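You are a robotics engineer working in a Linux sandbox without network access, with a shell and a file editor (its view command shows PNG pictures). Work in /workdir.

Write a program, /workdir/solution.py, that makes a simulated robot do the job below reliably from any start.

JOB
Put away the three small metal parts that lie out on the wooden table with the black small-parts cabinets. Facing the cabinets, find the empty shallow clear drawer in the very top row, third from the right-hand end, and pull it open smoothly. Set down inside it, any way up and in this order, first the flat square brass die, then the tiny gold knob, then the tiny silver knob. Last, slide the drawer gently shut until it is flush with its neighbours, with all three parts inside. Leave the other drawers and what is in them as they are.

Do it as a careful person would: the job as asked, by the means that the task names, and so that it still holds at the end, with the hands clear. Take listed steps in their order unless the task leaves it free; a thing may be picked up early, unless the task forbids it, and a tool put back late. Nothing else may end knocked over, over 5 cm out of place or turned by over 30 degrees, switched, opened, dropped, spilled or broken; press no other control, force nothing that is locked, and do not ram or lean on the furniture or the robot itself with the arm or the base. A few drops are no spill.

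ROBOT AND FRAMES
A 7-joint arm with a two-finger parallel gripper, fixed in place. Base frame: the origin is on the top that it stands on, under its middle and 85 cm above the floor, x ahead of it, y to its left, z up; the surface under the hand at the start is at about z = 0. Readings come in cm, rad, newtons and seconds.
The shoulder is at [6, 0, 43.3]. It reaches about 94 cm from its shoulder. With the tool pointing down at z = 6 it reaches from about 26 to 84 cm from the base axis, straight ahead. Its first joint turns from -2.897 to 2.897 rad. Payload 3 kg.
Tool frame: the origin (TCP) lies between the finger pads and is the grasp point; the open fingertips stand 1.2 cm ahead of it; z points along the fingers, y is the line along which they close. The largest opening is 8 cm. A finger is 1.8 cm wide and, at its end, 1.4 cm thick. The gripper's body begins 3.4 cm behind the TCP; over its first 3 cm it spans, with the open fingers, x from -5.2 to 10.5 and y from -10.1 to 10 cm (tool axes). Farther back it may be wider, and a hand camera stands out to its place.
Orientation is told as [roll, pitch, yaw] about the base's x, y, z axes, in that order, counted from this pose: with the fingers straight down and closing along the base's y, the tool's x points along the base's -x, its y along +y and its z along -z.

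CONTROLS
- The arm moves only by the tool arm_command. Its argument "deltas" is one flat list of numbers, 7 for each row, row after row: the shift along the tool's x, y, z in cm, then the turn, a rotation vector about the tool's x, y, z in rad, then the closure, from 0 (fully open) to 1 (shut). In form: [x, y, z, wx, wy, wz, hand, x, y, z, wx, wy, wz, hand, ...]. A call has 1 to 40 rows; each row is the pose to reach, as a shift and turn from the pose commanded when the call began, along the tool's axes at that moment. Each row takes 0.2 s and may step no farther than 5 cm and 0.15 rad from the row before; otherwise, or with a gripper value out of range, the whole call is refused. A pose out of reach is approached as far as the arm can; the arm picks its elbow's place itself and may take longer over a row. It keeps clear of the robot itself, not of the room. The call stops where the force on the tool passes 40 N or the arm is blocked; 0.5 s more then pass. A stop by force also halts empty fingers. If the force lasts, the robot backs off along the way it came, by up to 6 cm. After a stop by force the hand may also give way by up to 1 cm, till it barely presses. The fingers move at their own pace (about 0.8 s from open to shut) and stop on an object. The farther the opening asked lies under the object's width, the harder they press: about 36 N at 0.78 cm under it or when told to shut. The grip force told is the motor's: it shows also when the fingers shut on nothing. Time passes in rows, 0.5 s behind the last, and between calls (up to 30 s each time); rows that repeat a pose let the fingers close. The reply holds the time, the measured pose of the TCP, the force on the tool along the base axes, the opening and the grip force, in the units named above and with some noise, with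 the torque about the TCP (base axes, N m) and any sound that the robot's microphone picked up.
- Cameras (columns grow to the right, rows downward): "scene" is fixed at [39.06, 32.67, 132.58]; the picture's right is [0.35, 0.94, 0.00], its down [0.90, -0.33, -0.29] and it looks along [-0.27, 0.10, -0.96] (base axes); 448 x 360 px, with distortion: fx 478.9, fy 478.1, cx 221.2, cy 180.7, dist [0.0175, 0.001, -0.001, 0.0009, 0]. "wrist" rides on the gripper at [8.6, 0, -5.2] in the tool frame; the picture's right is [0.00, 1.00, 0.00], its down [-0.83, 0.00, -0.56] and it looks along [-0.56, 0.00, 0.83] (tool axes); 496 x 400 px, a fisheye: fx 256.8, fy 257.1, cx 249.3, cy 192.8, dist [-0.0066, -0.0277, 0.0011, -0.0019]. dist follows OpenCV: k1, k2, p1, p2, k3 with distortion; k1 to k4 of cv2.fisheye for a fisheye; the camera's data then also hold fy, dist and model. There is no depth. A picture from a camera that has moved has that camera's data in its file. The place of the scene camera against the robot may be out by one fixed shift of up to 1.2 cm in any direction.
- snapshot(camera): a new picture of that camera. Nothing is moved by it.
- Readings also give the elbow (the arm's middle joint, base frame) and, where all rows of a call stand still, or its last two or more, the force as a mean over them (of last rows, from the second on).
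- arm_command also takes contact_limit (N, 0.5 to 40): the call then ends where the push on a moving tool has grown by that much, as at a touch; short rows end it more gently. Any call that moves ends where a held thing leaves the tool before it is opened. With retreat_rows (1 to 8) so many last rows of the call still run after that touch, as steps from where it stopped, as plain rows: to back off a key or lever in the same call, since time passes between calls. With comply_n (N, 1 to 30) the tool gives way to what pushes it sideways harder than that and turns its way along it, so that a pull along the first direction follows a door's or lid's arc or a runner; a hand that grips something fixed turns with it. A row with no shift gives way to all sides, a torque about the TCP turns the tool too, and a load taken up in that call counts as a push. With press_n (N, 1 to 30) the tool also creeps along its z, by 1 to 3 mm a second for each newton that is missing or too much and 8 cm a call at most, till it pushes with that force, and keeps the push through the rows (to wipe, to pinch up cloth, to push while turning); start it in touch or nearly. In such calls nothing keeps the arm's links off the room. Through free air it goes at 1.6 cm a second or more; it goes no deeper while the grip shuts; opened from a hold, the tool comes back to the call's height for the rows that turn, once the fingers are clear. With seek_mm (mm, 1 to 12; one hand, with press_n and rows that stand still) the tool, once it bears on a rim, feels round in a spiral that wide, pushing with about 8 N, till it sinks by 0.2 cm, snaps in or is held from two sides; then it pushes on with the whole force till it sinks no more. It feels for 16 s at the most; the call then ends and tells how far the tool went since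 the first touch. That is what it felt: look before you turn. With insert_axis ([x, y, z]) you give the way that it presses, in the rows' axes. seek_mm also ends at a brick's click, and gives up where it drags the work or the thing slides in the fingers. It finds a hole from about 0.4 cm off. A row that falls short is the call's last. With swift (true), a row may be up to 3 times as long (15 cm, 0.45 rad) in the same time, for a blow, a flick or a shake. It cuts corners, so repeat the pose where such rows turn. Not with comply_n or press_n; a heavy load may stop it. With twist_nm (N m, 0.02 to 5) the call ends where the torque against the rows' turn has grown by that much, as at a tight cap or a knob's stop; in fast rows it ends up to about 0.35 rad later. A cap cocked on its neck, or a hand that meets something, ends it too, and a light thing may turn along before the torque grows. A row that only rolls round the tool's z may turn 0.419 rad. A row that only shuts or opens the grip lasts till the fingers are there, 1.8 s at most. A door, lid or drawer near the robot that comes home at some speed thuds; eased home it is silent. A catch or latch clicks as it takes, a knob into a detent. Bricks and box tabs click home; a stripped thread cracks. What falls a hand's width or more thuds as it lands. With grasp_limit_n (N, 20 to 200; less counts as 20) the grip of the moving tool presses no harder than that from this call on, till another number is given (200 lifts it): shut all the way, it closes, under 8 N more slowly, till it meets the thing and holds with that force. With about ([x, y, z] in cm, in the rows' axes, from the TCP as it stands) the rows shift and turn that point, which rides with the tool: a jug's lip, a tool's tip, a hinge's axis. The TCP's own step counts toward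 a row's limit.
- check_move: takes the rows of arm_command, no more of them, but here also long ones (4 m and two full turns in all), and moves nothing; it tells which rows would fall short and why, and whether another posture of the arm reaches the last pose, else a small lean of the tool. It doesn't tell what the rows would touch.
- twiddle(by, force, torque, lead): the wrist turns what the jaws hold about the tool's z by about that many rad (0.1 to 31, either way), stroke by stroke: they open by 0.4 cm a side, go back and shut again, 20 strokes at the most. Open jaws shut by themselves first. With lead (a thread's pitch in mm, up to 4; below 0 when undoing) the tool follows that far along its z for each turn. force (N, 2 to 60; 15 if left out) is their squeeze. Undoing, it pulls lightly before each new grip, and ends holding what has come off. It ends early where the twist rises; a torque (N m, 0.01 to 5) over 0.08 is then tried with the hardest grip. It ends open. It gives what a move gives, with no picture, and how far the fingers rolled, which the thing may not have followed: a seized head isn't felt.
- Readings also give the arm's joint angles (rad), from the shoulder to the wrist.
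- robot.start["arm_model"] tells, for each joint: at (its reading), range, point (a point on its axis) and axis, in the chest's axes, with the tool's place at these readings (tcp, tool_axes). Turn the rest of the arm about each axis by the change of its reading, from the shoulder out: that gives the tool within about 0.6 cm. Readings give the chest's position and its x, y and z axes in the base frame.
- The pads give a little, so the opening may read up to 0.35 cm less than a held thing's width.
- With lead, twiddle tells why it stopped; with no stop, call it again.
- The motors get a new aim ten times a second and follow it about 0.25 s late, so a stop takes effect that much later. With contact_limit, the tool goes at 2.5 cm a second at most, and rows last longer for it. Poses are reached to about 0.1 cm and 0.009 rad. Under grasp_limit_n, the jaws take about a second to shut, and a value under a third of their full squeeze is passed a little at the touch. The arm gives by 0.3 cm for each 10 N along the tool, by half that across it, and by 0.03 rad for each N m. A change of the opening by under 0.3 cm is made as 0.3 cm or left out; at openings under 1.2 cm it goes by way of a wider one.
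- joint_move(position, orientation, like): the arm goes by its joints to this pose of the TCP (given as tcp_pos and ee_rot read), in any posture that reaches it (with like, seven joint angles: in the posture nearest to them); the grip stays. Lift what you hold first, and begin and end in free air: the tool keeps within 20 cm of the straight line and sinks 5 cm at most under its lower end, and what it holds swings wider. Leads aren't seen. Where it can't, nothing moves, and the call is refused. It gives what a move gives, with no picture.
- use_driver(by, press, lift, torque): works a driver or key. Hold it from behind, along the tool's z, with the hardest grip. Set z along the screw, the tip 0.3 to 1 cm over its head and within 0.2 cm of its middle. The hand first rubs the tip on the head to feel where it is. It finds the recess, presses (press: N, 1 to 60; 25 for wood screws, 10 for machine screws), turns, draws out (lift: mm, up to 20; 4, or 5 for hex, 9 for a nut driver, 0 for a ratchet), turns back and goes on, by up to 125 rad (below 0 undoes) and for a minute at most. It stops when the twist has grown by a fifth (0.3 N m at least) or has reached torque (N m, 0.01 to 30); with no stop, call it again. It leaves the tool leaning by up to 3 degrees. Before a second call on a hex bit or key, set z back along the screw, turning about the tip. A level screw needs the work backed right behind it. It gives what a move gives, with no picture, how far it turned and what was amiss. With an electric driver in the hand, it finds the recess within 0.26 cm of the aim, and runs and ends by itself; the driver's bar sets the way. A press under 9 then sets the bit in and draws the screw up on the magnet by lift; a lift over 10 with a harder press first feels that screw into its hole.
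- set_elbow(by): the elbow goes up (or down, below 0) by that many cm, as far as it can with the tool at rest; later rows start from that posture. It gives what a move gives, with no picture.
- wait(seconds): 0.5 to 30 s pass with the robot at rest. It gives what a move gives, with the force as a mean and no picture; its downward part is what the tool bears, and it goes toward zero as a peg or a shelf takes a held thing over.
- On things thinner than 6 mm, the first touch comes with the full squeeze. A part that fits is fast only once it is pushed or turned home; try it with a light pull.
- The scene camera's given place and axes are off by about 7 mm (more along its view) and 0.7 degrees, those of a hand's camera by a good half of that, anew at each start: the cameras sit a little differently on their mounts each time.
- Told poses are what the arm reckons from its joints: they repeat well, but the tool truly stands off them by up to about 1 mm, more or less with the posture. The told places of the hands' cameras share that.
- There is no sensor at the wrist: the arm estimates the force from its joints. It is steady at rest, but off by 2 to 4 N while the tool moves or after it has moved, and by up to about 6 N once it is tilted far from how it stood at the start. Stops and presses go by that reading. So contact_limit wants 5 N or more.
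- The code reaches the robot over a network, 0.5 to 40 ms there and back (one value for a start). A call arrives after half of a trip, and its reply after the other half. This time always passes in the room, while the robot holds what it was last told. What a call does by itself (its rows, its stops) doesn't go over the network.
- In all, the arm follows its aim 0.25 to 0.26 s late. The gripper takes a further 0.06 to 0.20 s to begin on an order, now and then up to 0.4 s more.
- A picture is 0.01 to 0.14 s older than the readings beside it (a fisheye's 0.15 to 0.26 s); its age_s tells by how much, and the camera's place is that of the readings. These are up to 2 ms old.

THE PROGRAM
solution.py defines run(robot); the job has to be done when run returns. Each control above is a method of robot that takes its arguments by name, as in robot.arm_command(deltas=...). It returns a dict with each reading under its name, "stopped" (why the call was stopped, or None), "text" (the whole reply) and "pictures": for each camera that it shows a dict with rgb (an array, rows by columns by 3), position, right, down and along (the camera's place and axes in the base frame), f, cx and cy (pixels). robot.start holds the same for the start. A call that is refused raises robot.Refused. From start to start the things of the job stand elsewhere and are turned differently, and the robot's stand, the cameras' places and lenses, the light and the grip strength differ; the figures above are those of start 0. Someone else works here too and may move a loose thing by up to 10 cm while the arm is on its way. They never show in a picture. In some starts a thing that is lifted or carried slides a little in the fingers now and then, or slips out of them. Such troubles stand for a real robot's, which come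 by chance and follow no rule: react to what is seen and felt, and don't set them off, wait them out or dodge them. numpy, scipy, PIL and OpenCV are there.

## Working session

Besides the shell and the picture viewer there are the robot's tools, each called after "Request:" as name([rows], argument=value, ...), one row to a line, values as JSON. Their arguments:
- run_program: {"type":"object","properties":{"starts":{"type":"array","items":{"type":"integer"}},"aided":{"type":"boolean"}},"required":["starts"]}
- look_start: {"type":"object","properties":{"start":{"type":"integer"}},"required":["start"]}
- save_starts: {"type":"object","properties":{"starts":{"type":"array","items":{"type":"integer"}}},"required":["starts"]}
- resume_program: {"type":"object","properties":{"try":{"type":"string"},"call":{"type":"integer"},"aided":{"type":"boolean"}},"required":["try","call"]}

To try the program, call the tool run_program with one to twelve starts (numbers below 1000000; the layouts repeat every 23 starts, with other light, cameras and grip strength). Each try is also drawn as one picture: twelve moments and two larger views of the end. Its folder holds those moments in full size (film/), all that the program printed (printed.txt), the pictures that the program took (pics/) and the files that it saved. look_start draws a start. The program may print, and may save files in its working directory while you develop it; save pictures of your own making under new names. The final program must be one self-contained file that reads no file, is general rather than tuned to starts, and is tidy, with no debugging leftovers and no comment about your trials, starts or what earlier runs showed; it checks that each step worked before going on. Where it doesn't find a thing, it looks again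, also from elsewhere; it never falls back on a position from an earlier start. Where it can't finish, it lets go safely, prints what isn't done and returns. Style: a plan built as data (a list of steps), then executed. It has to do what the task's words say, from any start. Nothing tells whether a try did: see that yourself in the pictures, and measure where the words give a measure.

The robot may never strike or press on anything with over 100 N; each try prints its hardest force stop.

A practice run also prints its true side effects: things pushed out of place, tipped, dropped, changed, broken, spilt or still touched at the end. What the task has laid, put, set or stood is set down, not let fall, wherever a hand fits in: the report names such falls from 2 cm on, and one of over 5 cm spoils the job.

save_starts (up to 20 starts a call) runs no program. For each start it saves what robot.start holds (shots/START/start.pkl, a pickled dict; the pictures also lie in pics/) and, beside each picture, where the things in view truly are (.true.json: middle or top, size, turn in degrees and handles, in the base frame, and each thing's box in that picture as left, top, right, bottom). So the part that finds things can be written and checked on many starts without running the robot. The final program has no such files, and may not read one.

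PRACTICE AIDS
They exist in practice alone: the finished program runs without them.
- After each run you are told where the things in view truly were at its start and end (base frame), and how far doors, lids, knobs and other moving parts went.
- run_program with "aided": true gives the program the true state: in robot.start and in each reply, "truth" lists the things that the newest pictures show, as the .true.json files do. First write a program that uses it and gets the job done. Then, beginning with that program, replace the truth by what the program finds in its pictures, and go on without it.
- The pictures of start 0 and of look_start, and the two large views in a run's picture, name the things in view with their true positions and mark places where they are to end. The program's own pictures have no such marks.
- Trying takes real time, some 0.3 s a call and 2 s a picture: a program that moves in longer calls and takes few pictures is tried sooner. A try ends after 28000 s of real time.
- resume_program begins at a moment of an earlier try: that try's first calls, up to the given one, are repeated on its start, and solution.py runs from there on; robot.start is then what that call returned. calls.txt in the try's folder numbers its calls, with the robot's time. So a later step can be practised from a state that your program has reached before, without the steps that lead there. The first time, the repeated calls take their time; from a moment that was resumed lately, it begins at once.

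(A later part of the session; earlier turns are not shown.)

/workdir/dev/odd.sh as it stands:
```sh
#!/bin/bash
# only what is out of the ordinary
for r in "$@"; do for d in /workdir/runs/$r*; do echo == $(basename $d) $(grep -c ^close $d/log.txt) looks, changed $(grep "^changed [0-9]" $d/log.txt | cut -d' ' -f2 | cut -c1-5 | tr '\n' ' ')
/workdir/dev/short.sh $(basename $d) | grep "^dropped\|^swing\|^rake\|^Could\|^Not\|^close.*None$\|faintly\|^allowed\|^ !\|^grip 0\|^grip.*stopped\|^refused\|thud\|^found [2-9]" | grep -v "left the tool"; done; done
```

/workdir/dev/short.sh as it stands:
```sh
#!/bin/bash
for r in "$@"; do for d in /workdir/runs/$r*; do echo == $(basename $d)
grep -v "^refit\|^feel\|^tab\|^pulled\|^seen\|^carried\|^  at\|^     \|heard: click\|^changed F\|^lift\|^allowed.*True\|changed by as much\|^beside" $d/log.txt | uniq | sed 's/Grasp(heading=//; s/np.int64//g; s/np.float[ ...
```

Request:
run_program(starts=[158,227,250,186,209,273])

```text
start 158: the program ran to its end; ended at 359 s after 231 calls; force stops 0; side effects: none; picture: runs/045_start158/film.png
truly, at the start (base frame, cm): third top second small parts cabinet drawer middle [30.2, 39.5, 54.9], slid to 0.0 (shut 0.0, open 12.5); brass die middle [29.4, -2.2, 0.6], turned 44.0 degrees; lid knob middle [54.1, 11.9, 1.1], turned 64.0 degrees; third top third small parts cabinet drawer middle [39.9, 39.5, 54.9], slid to 0.0 (shut 0.0, open 12.5); third top right small parts cabinet drawer middle [49.6, 39.5, 54.9], slid to 0.0 (shut 0.0, open 12.5)
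truly, at the end (base frame, cm): third top second small parts cabinet drawer middle [30.2, 39.5, 54.9], slid to 0.0 (shut 0.0, open 12.5); lid knob middle [30.2, 35.0, 53.9], turned 160.0 degrees; third top left small parts cabinet drawer middle [20.5, 39.5, 54.9], slid to 0.0 (shut 0.0, open 12.5); third top third small parts cabinet drawer middle [39.9, 39.5, 54.9], slid to 0.0 (shut 0.0, open 12.5); third second second small parts cabinet drawer middle [30.2, 39.5, 47.6], slid to 0.0 (shut 0.0, open 12.5); third second left small parts cabinet drawer middle [20.5, 39.5, 47.6], slid to 0.0 (shut 0.0, open 12.5); third second third small parts cabinet drawer middle [39.9, 39.5, 47.6], slid to 0.0 (shut 0.0, open 12.5); third top right small parts cabinet drawer middle [49.6, 39.5, 54.9], slid to 0.0 (shut 0.0, open 12.5); third third second small parts cabinet drawer middle [30.2, 39.5, 40.3], slid to 0.0 (shut 0.0, open 12.5); third third left small parts cabinet drawer middle [20.5, 39.5, 40.3], slid to 0.0 (shut 0.0, open 12.5); third third third small parts cabinet drawer middle [39.9, 39.5, 40.3], slid to 0.0 (shut 0.0, open 12.5); third second right small parts cabinet drawer middle [49.6, 39.5, 47.6], slid to 0.0 (shut 0.0, open 12.5); fourth top right small parts cabinet drawer middle [4.6, 39.5, 54.9], slid to 0.0 (shut 0.0, open 12.5); third bottom second small parts cabinet drawer middle [30.2, 39.5, 33.0], slid to 0.0 (shut 0.0, open 12.5); third third right small parts cabinet drawer middle [49.6, 39.5, 40.3], slid to 0.0 (shut 0.0, open 12.5); fourth second right small parts cabinet drawer middle [4.6, 39.5, 47.6], slid to 0.0 (shut 0.0, open 12.5)
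truly, parts that move: third top second small parts cabinet drawer slides from 0 (shut) to 125 (open) mm: 0 at the start, 0 to 124.3 on the way, 0 at the end; third top third small parts cabinet drawer slides from 0 (shut) to 125 (open) mm: 0 at the start, 0 to 0 on the way, 0 at the end; third top right small parts cabinet drawer slides from 0 (shut) to 125 (open) mm: 0 at the start, 0 to 0 on the way, 0 at the end; third second third small parts cabinet drawer slides from 0 (shut) to 125 (open) mm: 0 at the start, 0 to 0 on the way, 0 at the end; third second right small parts cabinet drawer slides from 0 (shut) to 125 (open) mm: 0 at the start, 0 to 0 on the way, 0 at the end; third second second small parts cabinet drawer slides from 0 (shut) to 125 (open) mm: 0 at the start, 0 to 0 on the way, 0 at the end; third third third small parts cabinet drawer slides from 0 (shut) to 125 (open) mm: 0 at the start, 0 to 0 on the way, 0 at the end; third third right small parts cabinet drawer slides from 0 (shut) to 125 (open) mm: 0 at the start, 0 to 0 on the way, 0 at the end
The three parts are in the drawer, and it is shut.

start 227: the program ran to its end; ended at 341 s after 212 calls; force stops 0; side effects: none; picture: runs/045_start227/film.png
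truly, at the start (base frame, cm): third top second small parts cabinet drawer middle [30.2, 39.5, 54.9], slid to 0.0 (shut 0.0, open 12.5); brass die middle [29.4, -2.2, 0.6], turned 44.0 degrees; lid knob middle [54.1, 11.9, 1.1], turned 64.0 degrees; fourth top right small parts cabinet drawer middle [4.6, 39.5, 54.9], slid to 0.0 (shut 0.0, open 12.5); third top left small parts cabinet drawer middle [20.5, 39.5, 54.9], slid to 0.0 (shut 0.0, open 12.5); fourth top third small parts cabinet drawer middle [-5.1, 39.5, 54.9], slid to 0.0 (shut 0.0, open 12.5); fourth second right small parts cabinet drawer middle [4.6, 39.5, 47.6], slid to 0.0 (shut 0.0, open 12.5); third second left small parts cabinet drawer middle [20.5, 39.5, 47.6], slid to 0.0 (shut 0.0, open 12.5); fourth second third small parts cabinet drawer middle [-5.1, 39.5, 47.6], slid to 0.0 (shut 0.0, open 12.5); fourth top second small parts cabinet drawer middle [-14.8, 39.5, 54.9], slid to 0.0 (shut 0.0, open 12.5); fourth third right small parts cabinet drawer middle [4.6, 39.5, 40.3], slid to 0.0 (shut 0.0, open 12.5); third second second small parts cabinet drawer middle [30.2, 39.5, 47.6], slid to 0.0 (shut 0.0, open 12.5); third third left small parts cabinet drawer middle [20.5, 39.5, 40.3], slid to 0.0 (shut 0.0, open 12.5); fourth second second small parts cabinet drawer middle [-14.8, 39.5, 47.6], slid to 0.0 (shut 0.0, open 12.5); fourth third third small parts cabinet drawer middle [-5.1, 39.5, 40.3], slid to 0.0 (shut 0.0, open 12.5); third top third small parts cabinet drawer middle [39.9, 39.5, 54.9], slid to 0.0 (shut 0.0, open 12.5)
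truly, at the end (base frame, cm): third top second small parts cabinet drawer middle [30.2, 39.5, 54.9], slid to 0.0 (shut 0.0, open 12.5); lid knob middle [30.0, 34.6, 54.3], turned 147.0 degrees; third top left small parts cabinet drawer middle [20.5, 39.5, 54.9], slid to 0.0 (shut 0.0, open 12.5); third top third small parts cabinet drawer middle [39.9, 39.5, 54.9], slid to 0.0 (shut 0.0, open 12.5); third second second small parts cabinet drawer middle [30.2, 39.5, 47.6], slid to 0.0 (shut 0.0, open 12.5); third second left small parts cabinet drawer middle [20.5, 39.5, 47.6], slid to 0.0 (shut 0.0, open 12.5); third second third small parts cabinet drawer middle [39.9, 39.5, 47.6], slid to 0.0 (shut 0.0, open 12.5); third top right small parts cabinet drawer middle [49.6, 39.5, 54.9], slid to 0.0 (shut 0.0, open 12.5); third third second small parts cabinet drawer middle [30.2, 39.5, 40.3], slid to 0.0 (shut 0.0, open 12.5); third third left small parts cabinet drawer middle [20.5, 39.5, 40.3], slid to 0.0 (shut 0.0, open 12.5); third third third small parts cabinet drawer middle [39.9, 39.5, 40.3], slid to 0.0 (shut 0.0, open 12.5); third second right small parts cabinet drawer middle [49.6, 39.5, 47.6], slid to 0.0 (shut 0.0, open 12.5); fourth top right small parts cabinet drawer middle [4.6, 39.5, 54.9], slid to 0.0 (shut 0.0, open 12.5); third bottom second small parts cabinet drawer middle [30.2, 39.5, 33.0], slid to 0.0 (shut 0.0, open 12.5); third third right small parts cabinet drawer middle [49.6, 39.5, 40.3], slid to 0.0 (shut 0.0, open 12.5); fourth second right small parts cabinet drawer middle [4.6, 39.5, 47.6], slid to 0.0 (shut 0.0, open 12.5)
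truly, parts that move: third top second small parts cabinet drawer slides from 0 (shut) to 125 (open) mm: 0 at the start, 0 to 123.4 on the way, 0 at the end; fourth top right small parts cabinet drawer slides from 0 (shut) to 125 (open) mm: 0 at the start, 0 to 0 on the way, 0 at the end; third top left small parts cabinet drawer slides from 0 (shut) to 125 (open) mm: 0 at the start, 0 to 0 on the way, 0 at the end; fourth top third small parts cabinet drawer slides from 0 (shut) to 125 (open) mm: 0 at the start, 0 to 0 on the way, 0 at the end; fourth second right small parts cabinet drawer slides from 0 (shut) to 125 (open) mm: 0 at the start, 0 to 0 on the way, 0 at the end; third second left small parts cabinet drawer slides from 0 (shut) to 125 (open) mm: 0 at the start, 0 to 0 on the way, 0 at the end; fourth second third small parts cabinet drawer slides from 0 (shut) to 125 (open) mm: 0 at the start, 0 to 0 on the way, 0 at the end; fourth top second small parts cabinet drawer slides from 0 (shut) to 125 (open) mm: 0 at the start, 0 to 0 on the way, 0 at the end
The three parts are in the drawer, and it is shut.

start 250: the program ran to its end; ended at 434 s after 273 calls; force stops 0; side effects: none; picture: runs/045_start250/film.png
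truly, at the start (base frame, cm): third top second small parts cabinet drawer middle [30.2, 39.5, 54.9], slid to 0.0 (shut 0.0, open 12.5); brass die middle [29.4, -2.2, 0.6], turned 44.0 degrees; third top second small parts cabinet drawer inside top [30.2, 39.6, 53.2], turned 0.0 degrees; lid knob middle [54.1, 11.9, 1.1], turned 64.0 degrees; fourth top right small parts cabinet drawer middle [4.6, 39.5, 54.9], slid to 0.0 (shut 0.0, open 12.5); third top left small parts cabinet drawer middle [20.5, 39.5, 54.9], slid to 0.0 (shut 0.0, open 12.5); fourth top third small parts cabinet drawer middle [-5.1, 39.5, 54.9], slid to 0.0 (shut 0.0, open 12.5); fourth second right small parts cabinet drawer middle [4.6, 39.5, 47.6], slid to 0.0 (shut 0.0, open 12.5); third second left small parts cabinet drawer middle [20.5, 39.5, 47.6], slid to 0.0 (shut 0.0, open 12.5); fourth top second small parts cabinet drawer middle [-14.8, 39.5, 54.9], slid to 0.0 (shut 0.0, open 12.5); fourth second third small parts cabinet drawer middle [-5.1, 39.5, 47.6], slid to 0.0 (shut 0.0, open 12.5); third second second small parts cabinet drawer middle [30.2, 39.5, 47.6], slid to 0.0 (shut 0.0, open 12.5); third top third small parts cabinet drawer middle [39.9, 39.5, 54.9], slid to 0.0 (shut 0.0, open 12.5); fourth third right small parts cabinet drawer middle [4.6, 39.5, 40.3], slid to 0.0 (shut 0.0, open 12.5); fourth second second small parts cabinet drawer middle [-14.8, 39.5, 47.6], slid to 0.0 (shut 0.0, open 12.5); third third left small parts cabinet drawer middle [20.5, 39.5, 40.3], slid to 0.0 (shut 0.0, open 12.5)
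truly, at the end (base frame, cm): third top second small parts cabinet drawer middle [30.2, 39.5, 54.9], slid to 0.0 (shut 0.0, open 12.5); lid knob middle [30.0, 34.1, 54.0], turned 172.0 degrees; third top left small parts cabinet drawer middle [20.5, 39.5, 54.9], slid to 0.0 (shut 0.0, open 12.5); third top third small parts cabinet drawer middle [39.9, 39.5, 54.9], slid to 0.0 (shut 0.0, open 12.5); third second second small parts cabinet drawer middle [30.2, 39.5, 47.6], slid to 0.0 (shut 0.0, open 12.5); third second left small parts cabinet drawer middle [20.5, 39.5, 47.6], slid to 0.0 (shut 0.0, open 12.5); third second third small parts cabinet drawer middle [39.9, 39.5, 47.6], slid to 0.0 (shut 0.0, open 12.5); third top right small parts cabinet drawer middle [49.6, 39.5, 54.9], slid to 0.0 (shut 0.0, open 12.5); third third second small parts cabinet drawer middle [30.2, 39.5, 40.3], slid to 0.0 (shut 0.0, open 12.5); third third left small parts cabinet drawer middle [20.5, 39.5, 40.3], slid to 0.0 (shut 0.0, open 12.5); third third third small parts cabinet drawer middle [39.9, 39.5, 40.3], slid to 0.0 (shut 0.0, open 12.5); third second right small parts cabinet drawer middle [49.6, 39.5, 47.6], slid to 0.0 (shut 0.0, open 12.5); fourth top right small parts cabinet drawer middle [4.6, 39.5, 54.9], slid to 0.0 (shut 0.0, open 12.5); third bottom second small parts cabinet drawer middle [30.2, 39.5, 33.0], slid to 0.0 (shut 0.0, open 12.5); third third right small parts cabinet drawer middle [49.6, 39.5, 40.3], slid to 0.0 (shut 0.0, open 12.5); fourth second right small parts cabinet drawer middle [4.6, 39.5, 47.6], slid to 0.0 (shut 0.0, open 12.5)
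truly, parts that move: third top second small parts cabinet drawer slides from 0 (shut) to 125 (open) mm: 0 at the start, 0 to 123.6 on the way, 0 at the end; fourth top right small parts cabinet drawer slides from 0 (shut) to 125 (open) mm: 0 at the start, 0 to 0 on the way, 0 at the end; third top left small parts cabinet drawer slides from 0 (shut) to 125 (open) mm: 0 at the start, 0 to 0 on the way, 0 at the end; fourth top third small parts cabinet drawer slides from 0 (shut) to 125 (open) mm: 0 at the start, 0 to 0 on the way, 0 at the end; fourth second right small parts cabinet drawer slides from 0 (shut) to 125 (open) mm: 0 at the start, 0 to 0 on the way, 0 at the end; third second left small parts cabinet drawer slides from 0 (shut) to 125 (open) mm: 0 at the start, 0 to 0 on the way, 0 at the end; fourth top second small parts cabinet drawer slides from 0 (shut) to 125 (open) mm: 0 at the start, 0 to 0 on the way, 0 at the end; fourth second third small parts cabinet drawer slides from 0 (shut) to 125 (open) mm: 0 at the start, 0 to 0 on the way, 0 at the end
The three parts are in the drawer, and it is shut.

start 186: the program ran to its end; ended at 431 s after 274 calls; force stops 0; side effects: none; picture: runs/045_start186/film.png
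truly, at the start (base frame, cm): third top second small parts cabinet drawer middle [30.2, 39.5, 54.9], slid to 0.0 (shut 0.0, open 12.5); brass die middle [26.0, -0.2, 0.6], turned -30.0 degrees; lid knob middle [30.9, -1.8, 1.1], turned -2.0 degrees; third top left small parts cabinet drawer middle [20.5, 39.5, 54.9], slid to 0.0 (shut 0.0, open 12.5); third top third small parts cabinet drawer middle [39.9, 39.5, 54.9], slid to 0.0 (shut 0.0, open 12.5); third second left small parts cabinet drawer middle [20.5, 39.5, 47.6], slid to 0.0 (shut 0.0, open 12.5); fourth top right small parts cabinet drawer middle [4.6, 39.5, 54.9], slid to 0.0 (shut 0.0, open 12.5); third second second small parts cabinet drawer middle [30.2, 39.5, 47.6], slid to 0.0 (shut 0.0, open 12.5); third second third small parts cabinet drawer middle [39.9, 39.5, 47.6], slid to 0.0 (shut 0.0, open 12.5); third top right small parts cabinet drawer middle [49.6, 39.5, 54.9], slid to 0.0 (shut 0.0, open 12.5); fourth second right small parts cabinet drawer middle [4.6, 39.5, 47.6], slid to 0.0 (shut 0.0, open 12.5); third third left small parts cabinet drawer middle [20.5, 39.5, 40.3], slid to 0.0 (shut 0.0, open 12.5); third third second small parts cabinet drawer middle [30.2, 39.5, 40.3], slid to 0.0 (shut 0.0, open 12.5); third second right small parts cabinet drawer middle [49.6, 39.5, 47.6], slid to 0.0 (shut 0.0, open 12.5); third third third small parts cabinet drawer middle [39.9, 39.5, 40.3], slid to 0.0 (shut 0.0, open 12.5); fourth second third small parts cabinet drawer middle [-5.1, 39.5, 47.6], slid to 0.0 (shut 0.0, open 12.5)
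truly, at the end (base frame, cm): third top second small parts cabinet drawer middle [30.2, 39.5, 54.9], slid to -0.0 (shut 0.0, open 12.5); third top left small parts cabinet drawer middle [20.5, 39.5, 54.9], slid to 0.0 (shut 0.0, open 12.5); third top third small parts cabinet drawer middle [39.9, 39.5, 54.9], slid to 0.0 (shut 0.0, open 12.5); third second second small parts cabinet drawer middle [30.2, 39.5, 47.6], slid to 0.0 (shut 0.0, open 12.5); third second left small parts cabinet drawer middle [20.5, 39.5, 47.6], slid to 0.0 (shut 0.0, open 12.5); third second third small parts cabinet drawer middle [39.9, 39.5, 47.6], slid to 0.0 (shut 0.0, open 12.5); third top right small parts cabinet drawer middle [49.6, 39.5, 54.9], slid to 0.0 (shut 0.0, open 12.5); third third second small parts cabinet drawer middle [30.2, 39.5, 40.3], slid to 0.0 (shut 0.0, open 12.5); third third left small parts cabinet drawer middle [20.5, 39.5, 40.3], slid to 0.0 (shut 0.0, open 12.5); third third third small parts cabinet drawer middle [39.9, 39.5, 40.3], slid to 0.0 (shut 0.0, open 12.5); third second right small parts cabinet drawer middle [49.6, 39.5, 47.6], slid to 0.0 (shut 0.0, open 12.5); fourth top right small parts cabinet drawer middle [4.6, 39.5, 54.9], slid to 0.0 (shut 0.0, open 12.5); third third right small parts cabinet drawer middle [49.6, 39.5, 40.3], slid to 0.0 (shut 0.0, open 12.5); third bottom second small parts cabinet drawer middle [30.2, 39.5, 33.0], slid to 0.0 (shut 0.0, open 12.5); fourth second right small parts cabinet drawer middle [4.6, 39.5, 47.6], slid to 0.0 (shut 0.0, open 12.5); third bottom left small parts cabinet drawer middle [20.5, 39.5, 33.0], slid to 0.0 (shut 0.0, open 12.5)
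truly, parts that move: third top second small parts cabinet drawer slides from 0 (shut) to 125 (open) mm: 0 at the start, 0 to 123.4 on the way, -0 at the end; third top left small parts cabinet drawer slides from 0 (shut) to 125 (open) mm: 0 at the start, 0 to 0 on the way, 0 at the end; third top third small parts cabinet drawer slides from 0 (shut) to 125 (open) mm: 0 at the start, 0 to 0 on the way, 0 at the end; third second left small parts cabinet drawer slides from 0 (shut) to 125 (open) mm: 0 at the start, 0 to 0 on the way, 0 at the end; fourth top right small parts cabinet drawer slides from 0 (shut) to 125 (open) mm: 0 at the start, 0 to 0 on the way, 0 at the end; third second second small parts cabinet drawer slides from 0 (shut) to 125 (open) mm: 0 at the start, 0 to 0 on the way, 0 at the end; third second third small parts cabinet drawer slides from 0 (shut) to 125 (open) mm: 0 at the start, 0 to 0 on the way, 0 at the end; third top right small parts cabinet drawer slides from 0 (shut) to 125 (open) mm: 0 at the start, 0 to 0 on the way, 0 at the end
The three parts are in the drawer, and it is shut.

start 209: the program ran to its end; ended at 382 s after 247 calls; force stops 0; side effects: none; picture: runs/045_start209/film.png
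truly, at the start (base frame, cm): third top second small parts cabinet drawer middle [30.2, 39.5, 54.9], slid to 0.0 (shut 0.0, open 12.5); brass die middle [26.0, -0.2, 0.6], turned -30.0 degrees; lid knob middle [30.9, -1.8, 1.1], turned -2.0 degrees; third top third small parts cabinet drawer middle [39.9, 39.5, 54.9], slid to 0.0 (shut 0.0, open 12.5); third top left small parts cabinet drawer middle [20.5, 39.5, 54.9], slid to 0.0 (shut 0.0, open 12.5); third top right small parts cabinet drawer middle [49.6, 39.5, 54.9], slid to 0.0 (shut 0.0, open 12.5); third second second small parts cabinet drawer middle [30.2, 39.5, 47.6], slid to 0.0 (shut 0.0, open 12.5); third second third small parts cabinet drawer middle [39.9, 39.5, 47.6], slid to 0.0 (shut 0.0, open 12.5); third second left small parts cabinet drawer middle [20.5, 39.5, 47.6], slid to 0.0 (shut 0.0, open 12.5); third second right small parts cabinet drawer middle [49.6, 39.5, 47.6], slid to 0.0 (shut 0.0, open 12.5); fourth top right small parts cabinet drawer middle [4.6, 39.5, 54.9], slid to 0.0 (shut 0.0, open 12.5); third third second small parts cabinet drawer middle [30.2, 39.5, 40.3], slid to 0.0 (shut 0.0, open 12.5); third third third small parts cabinet drawer middle [39.9, 39.5, 40.3], slid to 0.0 (shut 0.0, open 12.5); third third left small parts cabinet drawer middle [20.5, 39.5, 40.3], slid to 0.0 (shut 0.0, open 12.5); fourth second right small parts cabinet drawer middle [4.6, 39.5, 47.6], slid to 0.0 (shut 0.0, open 12.5); third third right small parts cabinet drawer middle [49.6, 39.5, 40.3], slid to 0.0 (shut 0.0, open 12.5)
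truly, at the end (base frame, cm): third top second small parts cabinet drawer middle [30.2, 39.5, 54.9], slid to 0.0 (shut 0.0, open 12.5); lid knob middle [30.3, 34.5, 54.0], turned 90.0 degrees; third top third small parts cabinet drawer middle [39.9, 39.5, 54.9], slid to 0.0 (shut 0.0, open 12.5); third top left small parts cabinet drawer middle [20.5, 39.5, 54.9], slid to 0.0 (shut 0.0, open 12.5); third second second small parts cabinet drawer middle [30.2, 39.5, 47.6], slid to 0.0 (shut 0.0, open 12.5); third second third small parts cabinet drawer middle [39.9, 39.5, 47.6], slid to 0.0 (shut 0.0, open 12.5); third second left small parts cabinet drawer middle [20.5, 39.5, 47.6], slid to 0.0 (shut 0.0, open 12.5); third top right small parts cabinet drawer middle [49.6, 39.5, 54.9], slid to 0.0 (shut 0.0, open 12.5); third third second small parts cabinet drawer middle [30.2, 39.5, 40.3], slid to 0.0 (shut 0.0, open 12.5); third third third small parts cabinet drawer middle [39.9, 39.5, 40.3], slid to 0.0 (shut 0.0, open 12.5); third third left small parts cabinet drawer middle [20.5, 39.5, 40.3], slid to 0.0 (shut 0.0, open 12.5); third second right small parts cabinet drawer middle [49.6, 39.5, 47.6], slid to 0.0 (shut 0.0, open 12.5); fourth top right small parts cabinet drawer middle [4.6, 39.5, 54.9], slid to 0.0 (shut 0.0, open 12.5); third bottom second small parts cabinet drawer middle [30.2, 39.5, 33.0], slid to 0.0 (shut 0.0, open 12.5); third third right small parts cabinet drawer middle [49.6, 39.5, 40.3], slid to 0.0 (shut 0.0, open 12.5); fourth second right small parts cabinet drawer middle [4.6, 39.5, 47.6], slid to 0.0 (shut 0.0, open 12.5)
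truly, parts that move: third top second small parts cabinet drawer slides from 0 (shut) to 125 (open) mm: 0 at the start, 0 to 123.7 on the way, 0 at the end; third top third small parts cabinet drawer slides from 0 (shut) to 125 (open) mm: 0 at the start, 0 to 0 on the way, 0 at the end; third top left small parts cabinet drawer slides from 0 (shut) to 125 (open) mm: 0 at the start, 0 to 0 on the way, 0 at the end; third top right small parts cabinet drawer slides from 0 (shut) to 125 (open) mm: 0 at the start, 0 to 0 on the way, 0 at the end; third second second small parts cabinet drawer slides from 0 (shut) to 125 (open) mm: 0 at the start, 0 to 0 on the way, 0 at the end; third second third small parts cabinet drawer slides from 0 (shut) to 125 (open) mm: 0 at the start, 0 to 0 on the way, 0 at the end; third second left small parts cabinet drawer slides from 0 (shut) to 125 (open) mm: 0 at the start, 0 to 0 on the way, 0 at the end; third second right small parts cabinet drawer slides from 0 (shut) to 125 (open) mm: 0 at the start, 0 to 0 on the way, 0 at the end
The three parts are in the drawer, and it is shut.

start 273: the program ran to its end; ended at 408 s after 255 calls; force stops 0; side effects: none; picture: runs/045_start273/film.png
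truly, at the start (base frame, cm): third top second small parts cabinet drawer middle [30.2, 39.5, 54.9], slid to 0.0 (shut 0.0, open 12.5); brass die middle [29.4, -2.2, 0.6], turned 44.0 degrees; lid knob middle [54.1, 11.9, 1.1], turned 64.0 degrees; third top third small parts cabinet drawer middle [39.9, 39.5, 54.9], slid to 0.0 (shut 0.0, open 12.5); lid knob middle [39.9, 39.6, 54.3], turned 180.0 degrees; third top left small parts cabinet drawer middle [20.5, 39.5, 54.9], slid to 0.0 (shut 0.0, open 12.5); lid knob middle [20.5, 39.6, 54.3], turned 180.0 degrees; third top right small parts cabinet drawer middle [49.6, 39.5, 54.9], slid to 0.0 (shut 0.0, open 12.5); third second second small parts cabinet drawer middle [30.2, 39.5, 47.6], slid to 0.0 (shut 0.0, open 12.5); third second third small parts cabinet drawer middle [39.9, 39.5, 47.6], slid to 0.0 (shut 0.0, open 12.5); third second left small parts cabinet drawer middle [20.5, 39.5, 47.6], slid to 0.0 (shut 0.0, open 12.5); third second right small parts cabinet drawer middle [49.6, 39.5, 47.6], slid to 0.0 (shut 0.0, open 12.5); third third second small parts cabinet drawer middle [30.2, 39.5, 40.3], slid to 0.0 (shut 0.0, open 12.5); third third third small parts cabinet drawer middle [39.9, 39.5, 40.3], slid to 0.0 (shut 0.0, open 12.5); fourth top right small parts cabinet drawer middle [4.6, 39.5, 54.9], slid to 0.0 (shut 0.0, open 12.5); third third left small parts cabinet drawer middle [20.5, 39.5, 40.3], slid to 0.0 (shut 0.0, open 12.5)
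truly, at the end (base frame, cm): third top second small parts cabinet drawer middle [30.2, 39.5, 54.9], slid to -0.0 (shut 0.0, open 12.5); lid knob middle [33.2, 35.1, 53.9], turned 50.0 degrees; third top left small parts cabinet drawer middle [20.5, 39.5, 54.9], slid to 0.0 (shut 0.0, open 12.5); third top third small parts cabinet drawer middle [39.9, 39.5, 54.9], slid to 0.0 (shut 0.0, open 12.5); lid knob middle [39.9, 39.6, 54.3], turned 180.0 degrees; third second second small parts cabinet drawer middle [30.2, 39.5, 47.6], slid to 0.0 (shut 0.0, open 12.5); third second left small parts cabinet drawer middle [20.5, 39.5, 47.6], slid to 0.0 (shut 0.0, open 12.5); third second third small parts cabinet drawer middle [39.9, 39.5, 47.6], slid to 0.0 (shut 0.0, open 12.5); third top right small parts cabinet drawer middle [49.6, 39.5, 54.9], slid to 0.0 (shut 0.0, open 12.5); third third second small parts cabinet drawer middle [30.2, 39.5, 40.3], slid to 0.0 (shut 0.0, open 12.5); third third left small parts cabinet drawer middle [20.5, 39.5, 40.3], slid to 0.0 (shut 0.0, open 12.5); third third third small parts cabinet drawer middle [39.9, 39.5, 40.3], slid to 0.0 (shut 0.0, open 12.5); third second right small parts cabinet drawer middle [49.6, 39.5, 47.6], slid to 0.0 (shut 0.0, open 12.5); fourth top right small parts cabinet drawer middle [4.6, 39.5, 54.9], slid to 0.0 (shut 0.0, open 12.5); third bottom second small parts cabinet drawer middle [30.2, 39.5, 33.0], slid to 0.0 (shut 0.0, open 12.5); third third right small parts cabinet drawer middle [49.6, 39.5, 40.3], slid to 0.0 (shut 0.0, open 12.5)
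truly, parts that move: third top second small parts cabinet drawer slides from 0 (shut) to 125 (open) mm: 0 at the start, 0 to 122.8 on the way, -0 at the end; third top third small parts cabinet drawer slides from 0 (shut) to 125 (open) mm: 0 at the start, 0 to 0 on the way, 0 at the end; third top left small parts cabinet drawer slides from 0 (shut) to 125 (open) mm: 0 at the start, 0 to 0 on the way, 0 at the end; third top right small parts cabinet drawer slides from 0 (shut) to 125 (open) mm: 0 at the start, 0 to 0 on the way, 0 at the end; third second second small parts cabinet drawer slides from 0 (shut) to 125 (open) mm: 0 at the start, 0 to 0 on the way, 0 at the end; third second third small parts cabinet drawer slides from 0 (shut) to 125 (open) mm: 0 at the start, 0 to 0 on the way, 0 at the end; third second left small parts cabinet drawer slides from 0 (shut) to 125 (open) mm: 0 at the start, 0 to 0 on the way, 0 at the end; third second right small parts cabinet drawer slides from 0 (shut) to 125 (open) mm: 0 at the start, 0 to 0 on the way, 0 at the end
The three parts are in the drawer, and it is shut.
```

```bash
cd /workdir && dev/odd.sh 045 | cut -c1-200 | head -70; cat dev/drawer.py; python3 dev/drawer.py 045
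```

```text
== 045_start158 8 looks, changed 18.99 3.22 4.21
found 3 'gold' [8.63 9.9 1.45] None 0.78
dropped at [34.37 2.88 8.27]
dropped at [40.91 8.5 11.84]
rake [ 8.58 10.15 1.45] None [11.46 10.75 3.54]
== 045_start186 9 looks, changed 19.17 2.56 3.04
rake [ 9.01 11.63 1.45] None [11.49 11.63 3.54]
rake [10.79 11.7 1.45] None [13.07 11.7 3.54]
== 045_start209 8 looks, changed 19.18 0.0 3.010 2.07
rake [ 8.82 11.48 1.45] None [11.5 11.48 3.54]
 ~ 259.5 ['heard: thud']
dropped at [48.39 20.2 29.32]
== 045_start227 7 looks, changed 18.84 2.510 2.14
rake [8.78 9.74 1.45] None [11.46 10.94 3.54]
== 045_start250 8 looks, changed 19.13 3.12 2.32
rake [8.67 9.98 1.45] None [11.45 11.18 3.54]
rake [ 9.97 10.13 1.45] None [12.25 10.13 3.54]
grip 0.0 None
== 045_start273 7 looks, changed 19.23 3.31 3.070
found 3 'gold' [ 8.09 10.11 1.45] None 0.81
rake [ 8.25 10.19 1.45] None [11.53 10.79 3.54]
rake [10.17 10.77 1.45] None [12.45 10.77 3.54]
dropped at [31.91 10.21 8.44]
import sys; sys.path.insert(0,'/workdir/dev')
from lib import *
L=[]
for d in [d for a in sys.argv[1:] for d in sorted(glob.glob(f'/workdir/runs/{a}*'))]:
    S=pickle.load(open(d+'/shots.pkl','rb'))
    I=[s for s in S if s[0]['position'][2]>62 and s[0]['along'][2]<-0.6]
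    for s in I[-1:]:
        im=cv2.resize(s[0]['rgb'][30:290,140:360],(220,260)); cv2.putText(im,d.split('/')[-1],(3,14),0,0.5,(255,255,0),1); L.append(im)
save('/tmp/s.png',sheet(L,min(6,len(L))))
```

View /tmp/s.png

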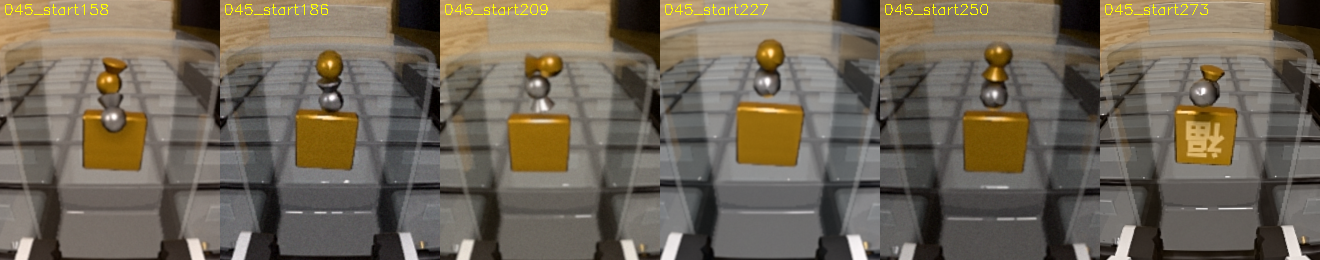

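Request:
run_program(starts=[299,300,302,303,304,305,306,307,308,309,310])

```text
start 299: the program ran to its end; ended at 204 s after 125 calls; force stops 0; side effects: none; picture: runs/046_start299/film.png
truly, at the start (base frame, cm): third top second small parts cabinet drawer middle [7.5, 63.4, 54.9], slid to 0.0 (shut 0.0, open 12.5); brass die middle [31.6, 20.6, 0.6], turned -157.0 degrees; lid knob middle [25.6, 12.2, 1.1], turned 170.0 degrees; lid knob middle [40.9, 41.1, 1.1], turned 135.0 degrees; fourth top right small parts cabinet drawer middle [-10.6, 45.3, 54.9], slid to 0.0 (shut 0.0, open 12.5); third top left small parts cabinet drawer middle [0.7, 56.5, 54.9], slid to 0.0 (shut 0.0, open 12.5); fourth top third small parts cabinet drawer middle [-17.4, 38.4, 54.9], slid to 0.0 (shut 0.0, open 12.5); fourth second right small parts cabinet drawer middle [-10.6, 45.3, 47.6], slid to 0.0 (shut 0.0, open 12.5); third second left small parts cabinet drawer middle [0.7, 56.5, 47.6], slid to 0.0 (shut 0.0, open 12.5); fourth second third small parts cabinet drawer middle [-17.4, 38.4, 47.6], slid to 0.0 (shut 0.0, open 12.5); third second second small parts cabinet drawer middle [7.5, 63.4, 47.6], slid to 0.0 (shut 0.0, open 12.5); fourth third right small parts cabinet drawer middle [-10.6, 45.3, 40.3], slid to 0.0 (shut 0.0, open 12.5); third third left small parts cabinet drawer middle [0.7, 56.5, 40.3], slid to 0.0 (shut 0.0, open 12.5); third top third small parts cabinet drawer middle [14.4, 70.2, 54.9], slid to 0.0 (shut 0.0, open 12.5); fourth third third small parts cabinet drawer middle [-17.4, 38.4, 40.3], slid to 0.0 (shut 0.0, open 12.5); third third second small parts cabinet drawer middle [7.5, 63.4, 40.3], slid to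 0.0 (shut 0.0, open 12.5)
truly, at the end (base frame, cm): third top second small parts cabinet drawer middle [7.5, 63.4, 54.9], slid to -0.0 (shut 0.0, open 12.5); lid knob middle [11.8, 59.5, 54.3], turned -139.0 degrees; third top third small parts cabinet drawer middle [14.4, 70.2, 54.9], slid to 0.0 (shut 0.0, open 12.5); third top left small parts cabinet drawer middle [0.7, 56.5, 54.9], slid to 0.0 (shut 0.0, open 12.5); third second second small parts cabinet drawer middle [7.5, 63.4, 47.6], slid to 0.0 (shut 0.0, open 12.5); third second third small parts cabinet drawer middle [14.4, 70.2, 47.6], slid to 0.0 (shut 0.0, open 12.5); third second left small parts cabinet drawer middle [0.7, 56.5, 47.6], slid to 0.0 (shut 0.0, open 12.5); third top right small parts cabinet drawer middle [21.2, 77.1, 54.9], slid to 0.0 (shut 0.0, open 12.5); third third second small parts cabinet drawer middle [7.5, 63.4, 40.3], slid to 0.0 (shut 0.0, open 12.5); third third third small parts cabinet drawer middle [14.4, 70.2, 40.3], slid to 0.0 (shut 0.0, open 12.5); third third left small parts cabinet drawer middle [0.7, 56.5, 40.3], slid to 0.0 (shut 0.0, open 12.5); third second right small parts cabinet drawer middle [21.2, 77.1, 47.6], slid to 0.0 (shut 0.0, open 12.5); fourth top right small parts cabinet drawer middle [-10.6, 45.3, 54.9], slid to 0.0 (shut 0.0, open 12.5); third third right small parts cabinet drawer middle [21.2, 77.1, 40.3], slid to 0.0 (shut 0.0, open 12.5); third bottom second small parts cabinet drawer middle [7.5, 63.4, 33.0], slid to 0.0 (shut 0.0, open 12.5); fourth second right small parts cabinet drawer middle [-10.6, 45.3, 47.6], slid to 0.0 (shut 0.0, open 12.5)
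truly, parts that move: third top second small parts cabinet drawer slides from 0 (shut) to 125 (open) mm: 0 at the start, 0 to 122.6 on the way, -0 at the end; fourth top right small parts cabinet drawer slides from 0 (shut) to 125 (open) mm: 0 at the start, 0 to 0 on the way, 0 at the end; third top left small parts cabinet drawer slides from 0 (shut) to 125 (open) mm: 0 at the start, 0 to 0 on the way, 0 at the end; fourth top third small parts cabinet drawer slides from 0 (shut) to 125 (open) mm: 0 at the start, 0 to 0 on the way, 0 at the end; fourth second right small parts cabinet drawer slides from 0 (shut) to 125 (open) mm: 0 at the start, 0 to 0 on the way, 0 at the end; third second left small parts cabinet drawer slides from 0 (shut) to 125 (open) mm: 0 at the start, 0 to 0 on the way, 0 at the end; fourth second third small parts cabinet drawer slides from 0 (shut) to 125 (open) mm: 0 at the start, 0 to 0 on the way, 0 at the end; third second second small parts cabinet drawer slides from 0 (shut) to 125 (open) mm: 0 at the start, 0 to 0 on the way, 0 at the end
The three parts are in the drawer, and it is shut.

start 300: the program ran to its end; ended at 221 s after 133 calls; force stops 0; side effects: none; picture: runs/046_start300/film.png
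truly, at the start (base frame, cm): third top second small parts cabinet drawer middle [49.2, 6.6, 54.9], slid to 0.0 (shut 0.0, open 12.5); brass die middle [19.1, -24.3, 0.6], turned -178.0 degrees; third top second small parts cabinet drawer inside top [49.4, 6.7, 53.2], turned -45.0 degrees; lid knob middle [31.6, -27.8, 1.1], turned -120.0 degrees; lid knob middle [7.8, -20.0, 1.1], turned 167.0 degrees
truly, at the end (base frame, cm): third top second small parts cabinet drawer middle [49.2, 6.6, 54.9], slid to -0.0 (shut 0.0, open 12.5); third top left small parts cabinet drawer middle [42.4, 13.5, 54.9], slid to 0.0 (shut 0.0, open 12.5); third top third small parts cabinet drawer middle [56.1, -0.3, 54.9], slid to 0.0 (shut 0.0, open 12.5); third second second small parts cabinet drawer middle [49.2, 6.6, 47.6], slid to 0.0 (shut 0.0, open 12.5); third second left small parts cabinet drawer middle [42.4, 13.5, 47.6], slid to 0.0 (shut 0.0, open 12.5); third second third small parts cabinet drawer middle [56.1, -0.3, 47.6], slid to 0.0 (shut 0.0, open 12.5); third top right small parts cabinet drawer middle [63.0, -7.1, 54.9], slid to 0.0 (shut 0.0, open 12.5); third third second small parts cabinet drawer middle [49.2, 6.6, 40.3], slid to 0.0 (shut 0.0, open 12.5); third third left small parts cabinet drawer middle [42.4, 13.5, 40.3], slid to 0.0 (shut 0.0, open 12.5); third third third small parts cabinet drawer middle [56.1, -0.3, 40.3], slid to 0.0 (shut 0.0, open 12.5); third second right small parts cabinet drawer middle [63.0, -7.1, 47.6], slid to 0.0 (shut 0.0, open 12.5); fourth top right small parts cabinet drawer middle [31.1, 24.7, 54.9], slid to 0.0 (shut 0.0, open 12.5); fourth second right small parts cabinet drawer middle [31.1, 24.7, 47.6],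 slid to 0.0 (shut 0.0, open 12.5); third third right small parts cabinet drawer middle [63.0, -7.1, 40.3], slid to 0.0 (shut 0.0, open 12.5); third bottom second small parts cabinet drawer middle [49.2, 6.6, 33.0], slid to 0.0 (shut 0.0, open 12.5); third bottom left small parts cabinet drawer middle [42.4, 13.5, 33.0], slid to 0.0 (shut 0.0, open 12.5)
truly, parts that move: third top second small parts cabinet drawer slides from 0 (shut) to 125 (open) mm: 0 at the start, 0 to 124.5 on the way, -0 at the end; third top third small parts cabinet drawer slides from 0 (shut) to 125 (open) mm: 0 at the start, 0 to 0 on the way, 0 at the end; third top right small parts cabinet drawer slides from 0 (shut) to 125 (open) mm: 0 at the start, 0 to 0 on the way, 0 at the end; third second third small parts cabinet drawer slides from 0 (shut) to 125 (open) mm: 0 at the start, 0 to 0 on the way, 0 at the end; third second right small parts cabinet drawer slides from 0 (shut) to 125 (open) mm: 0 at the start, 0 to 0 on the way, 0 at the end; third second second small parts cabinet drawer slides from 0 (shut) to 125 (open) mm: 0 at the start, 0 to 0 on the way, 0 at the end; third third third small parts cabinet drawer slides from 0 (shut) to 125 (open) mm: 0 at the start, 0 to 0 on the way, 0 at the end; third third right small parts cabinet drawer slides from 0 (shut) to 125 (open) mm: 0 at the start, 0 to 0 on the way, 0 at the end
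Could not slide the drawer shut: the drawer is out of reach.
The three parts are in the drawer, and it is shut.

start 302: the program ran to its end; ended at 200 s after 118 calls; force stops 0; side effects: none; picture: runs/046_start302/film.png
truly, at the start (base frame, cm): third top second small parts cabinet drawer middle [40.2, 39.5, 54.9], slid to 0.0 (shut 0.0, open 12.5); brass die middle [38.2, -3.5, 0.6], turned 38.0 degrees; third top second small parts cabinet drawer inside top [40.2, 39.7, 53.2], turned 0.0 degrees; lid knob middle [29.4, -6.2, 1.1], turned 80.0 degrees; lid knob middle [25.9, 8.9, 1.1], turned -74.0 degrees
truly, at the end (base frame, cm): third top second small parts cabinet drawer middle [40.2, 39.5, 54.9], slid to 0.0 (shut 0.0, open 12.5); third top third small parts cabinet drawer middle [49.9, 39.5, 54.9], slid to 0.0 (shut 0.0, open 12.5); third top left small parts cabinet drawer middle [30.5, 39.5, 54.9], slid to 0.0 (shut 0.0, open 12.5); third second second small parts cabinet drawer middle [40.2, 39.5, 47.6], slid to 0.0 (shut 0.0, open 12.5); third second third small parts cabinet drawer middle [49.9, 39.5, 47.6], slid to 0.0 (shut 0.0, open 12.5); third second left small parts cabinet drawer middle [30.5, 39.5, 47.6], slid to 0.0 (shut 0.0, open 12.5); third top right small parts cabinet drawer middle [59.6, 39.5, 54.9], slid to 0.0 (shut 0.0, open 12.5); third third second small parts cabinet drawer middle [40.2, 39.5, 40.3], slid to 0.0 (shut 0.0, open 12.5); third third third small parts cabinet drawer middle [49.9, 39.5, 40.3], slid to 0.0 (shut 0.0, open 12.5); third third left small parts cabinet drawer middle [30.5, 39.5, 40.3], slid to 0.0 (shut 0.0, open 12.5); third second right small parts cabinet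 drawer middle [59.6, 39.5, 47.6], slid to 0.0 (shut 0.0, open 12.5); fourth top right small parts cabinet drawer middle [14.6, 39.5, 54.9], slid to 0.0 (shut 0.0, open 12.5); third third right small parts cabinet drawer middle [59.6, 39.5, 40.3], slid to 0.0 (shut 0.0, open 12.5); third bottom second small parts cabinet drawer middle [40.2, 39.5, 33.0], slid to 0.0 (shut 0.0, open 12.5); fourth second right small parts cabinet drawer middle [14.6, 39.5, 47.6], slid to 0.0 (shut 0.0, open 12.5); third bottom third small parts cabinet drawer middle [49.9, 39.5, 33.0], slid to 0.0 (shut 0.0, open 12.5)
truly, parts that move: third top second small parts cabinet drawer slides from 0 (shut) to 125 (open) mm: 0 at the start, 0 to 123 on the way, 0 at the end; third top third small parts cabinet drawer slides from 0 (shut) to 125 (open) mm: 0 at the start, 0 to 0 on the way, 0 at the end; third second third small parts cabinet drawer slides from 0 (shut) to 125 (open) mm: 0 at the start, 0 to 0 on the way, 0 at the end; third second second small parts cabinet drawer slides from 0 (shut) to 125 (open) mm: 0 at the start, 0 to 0 on the way, 0 at the end; third top right small parts cabinet drawer slides from 0 (shut) to 125 (open) mm: 0 at the start, 0 to 0 on the way, 0 at the end; third second right small parts cabinet drawer slides from 0 (shut) to 125 (open) mm: 0 at the start, 0 to 0 on the way, 0 at the end; third third third small parts cabinet drawer slides from 0 (shut) to 125 (open) mm: 0 at the start, 0 to 0 on the way, 0 at the end; third top left small parts cabinet drawer slides from 0 (shut) to 125 (open) mm: 0 at the start, 0 to 0 on the way, 0 at the end
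The three parts are in the drawer, and it is shut.

start 303: the program ran to its end; ended at 115 s after 103 calls; force stops 12, the hardest at 307 N; side effects: none; picture: runs/046_start303/film.png
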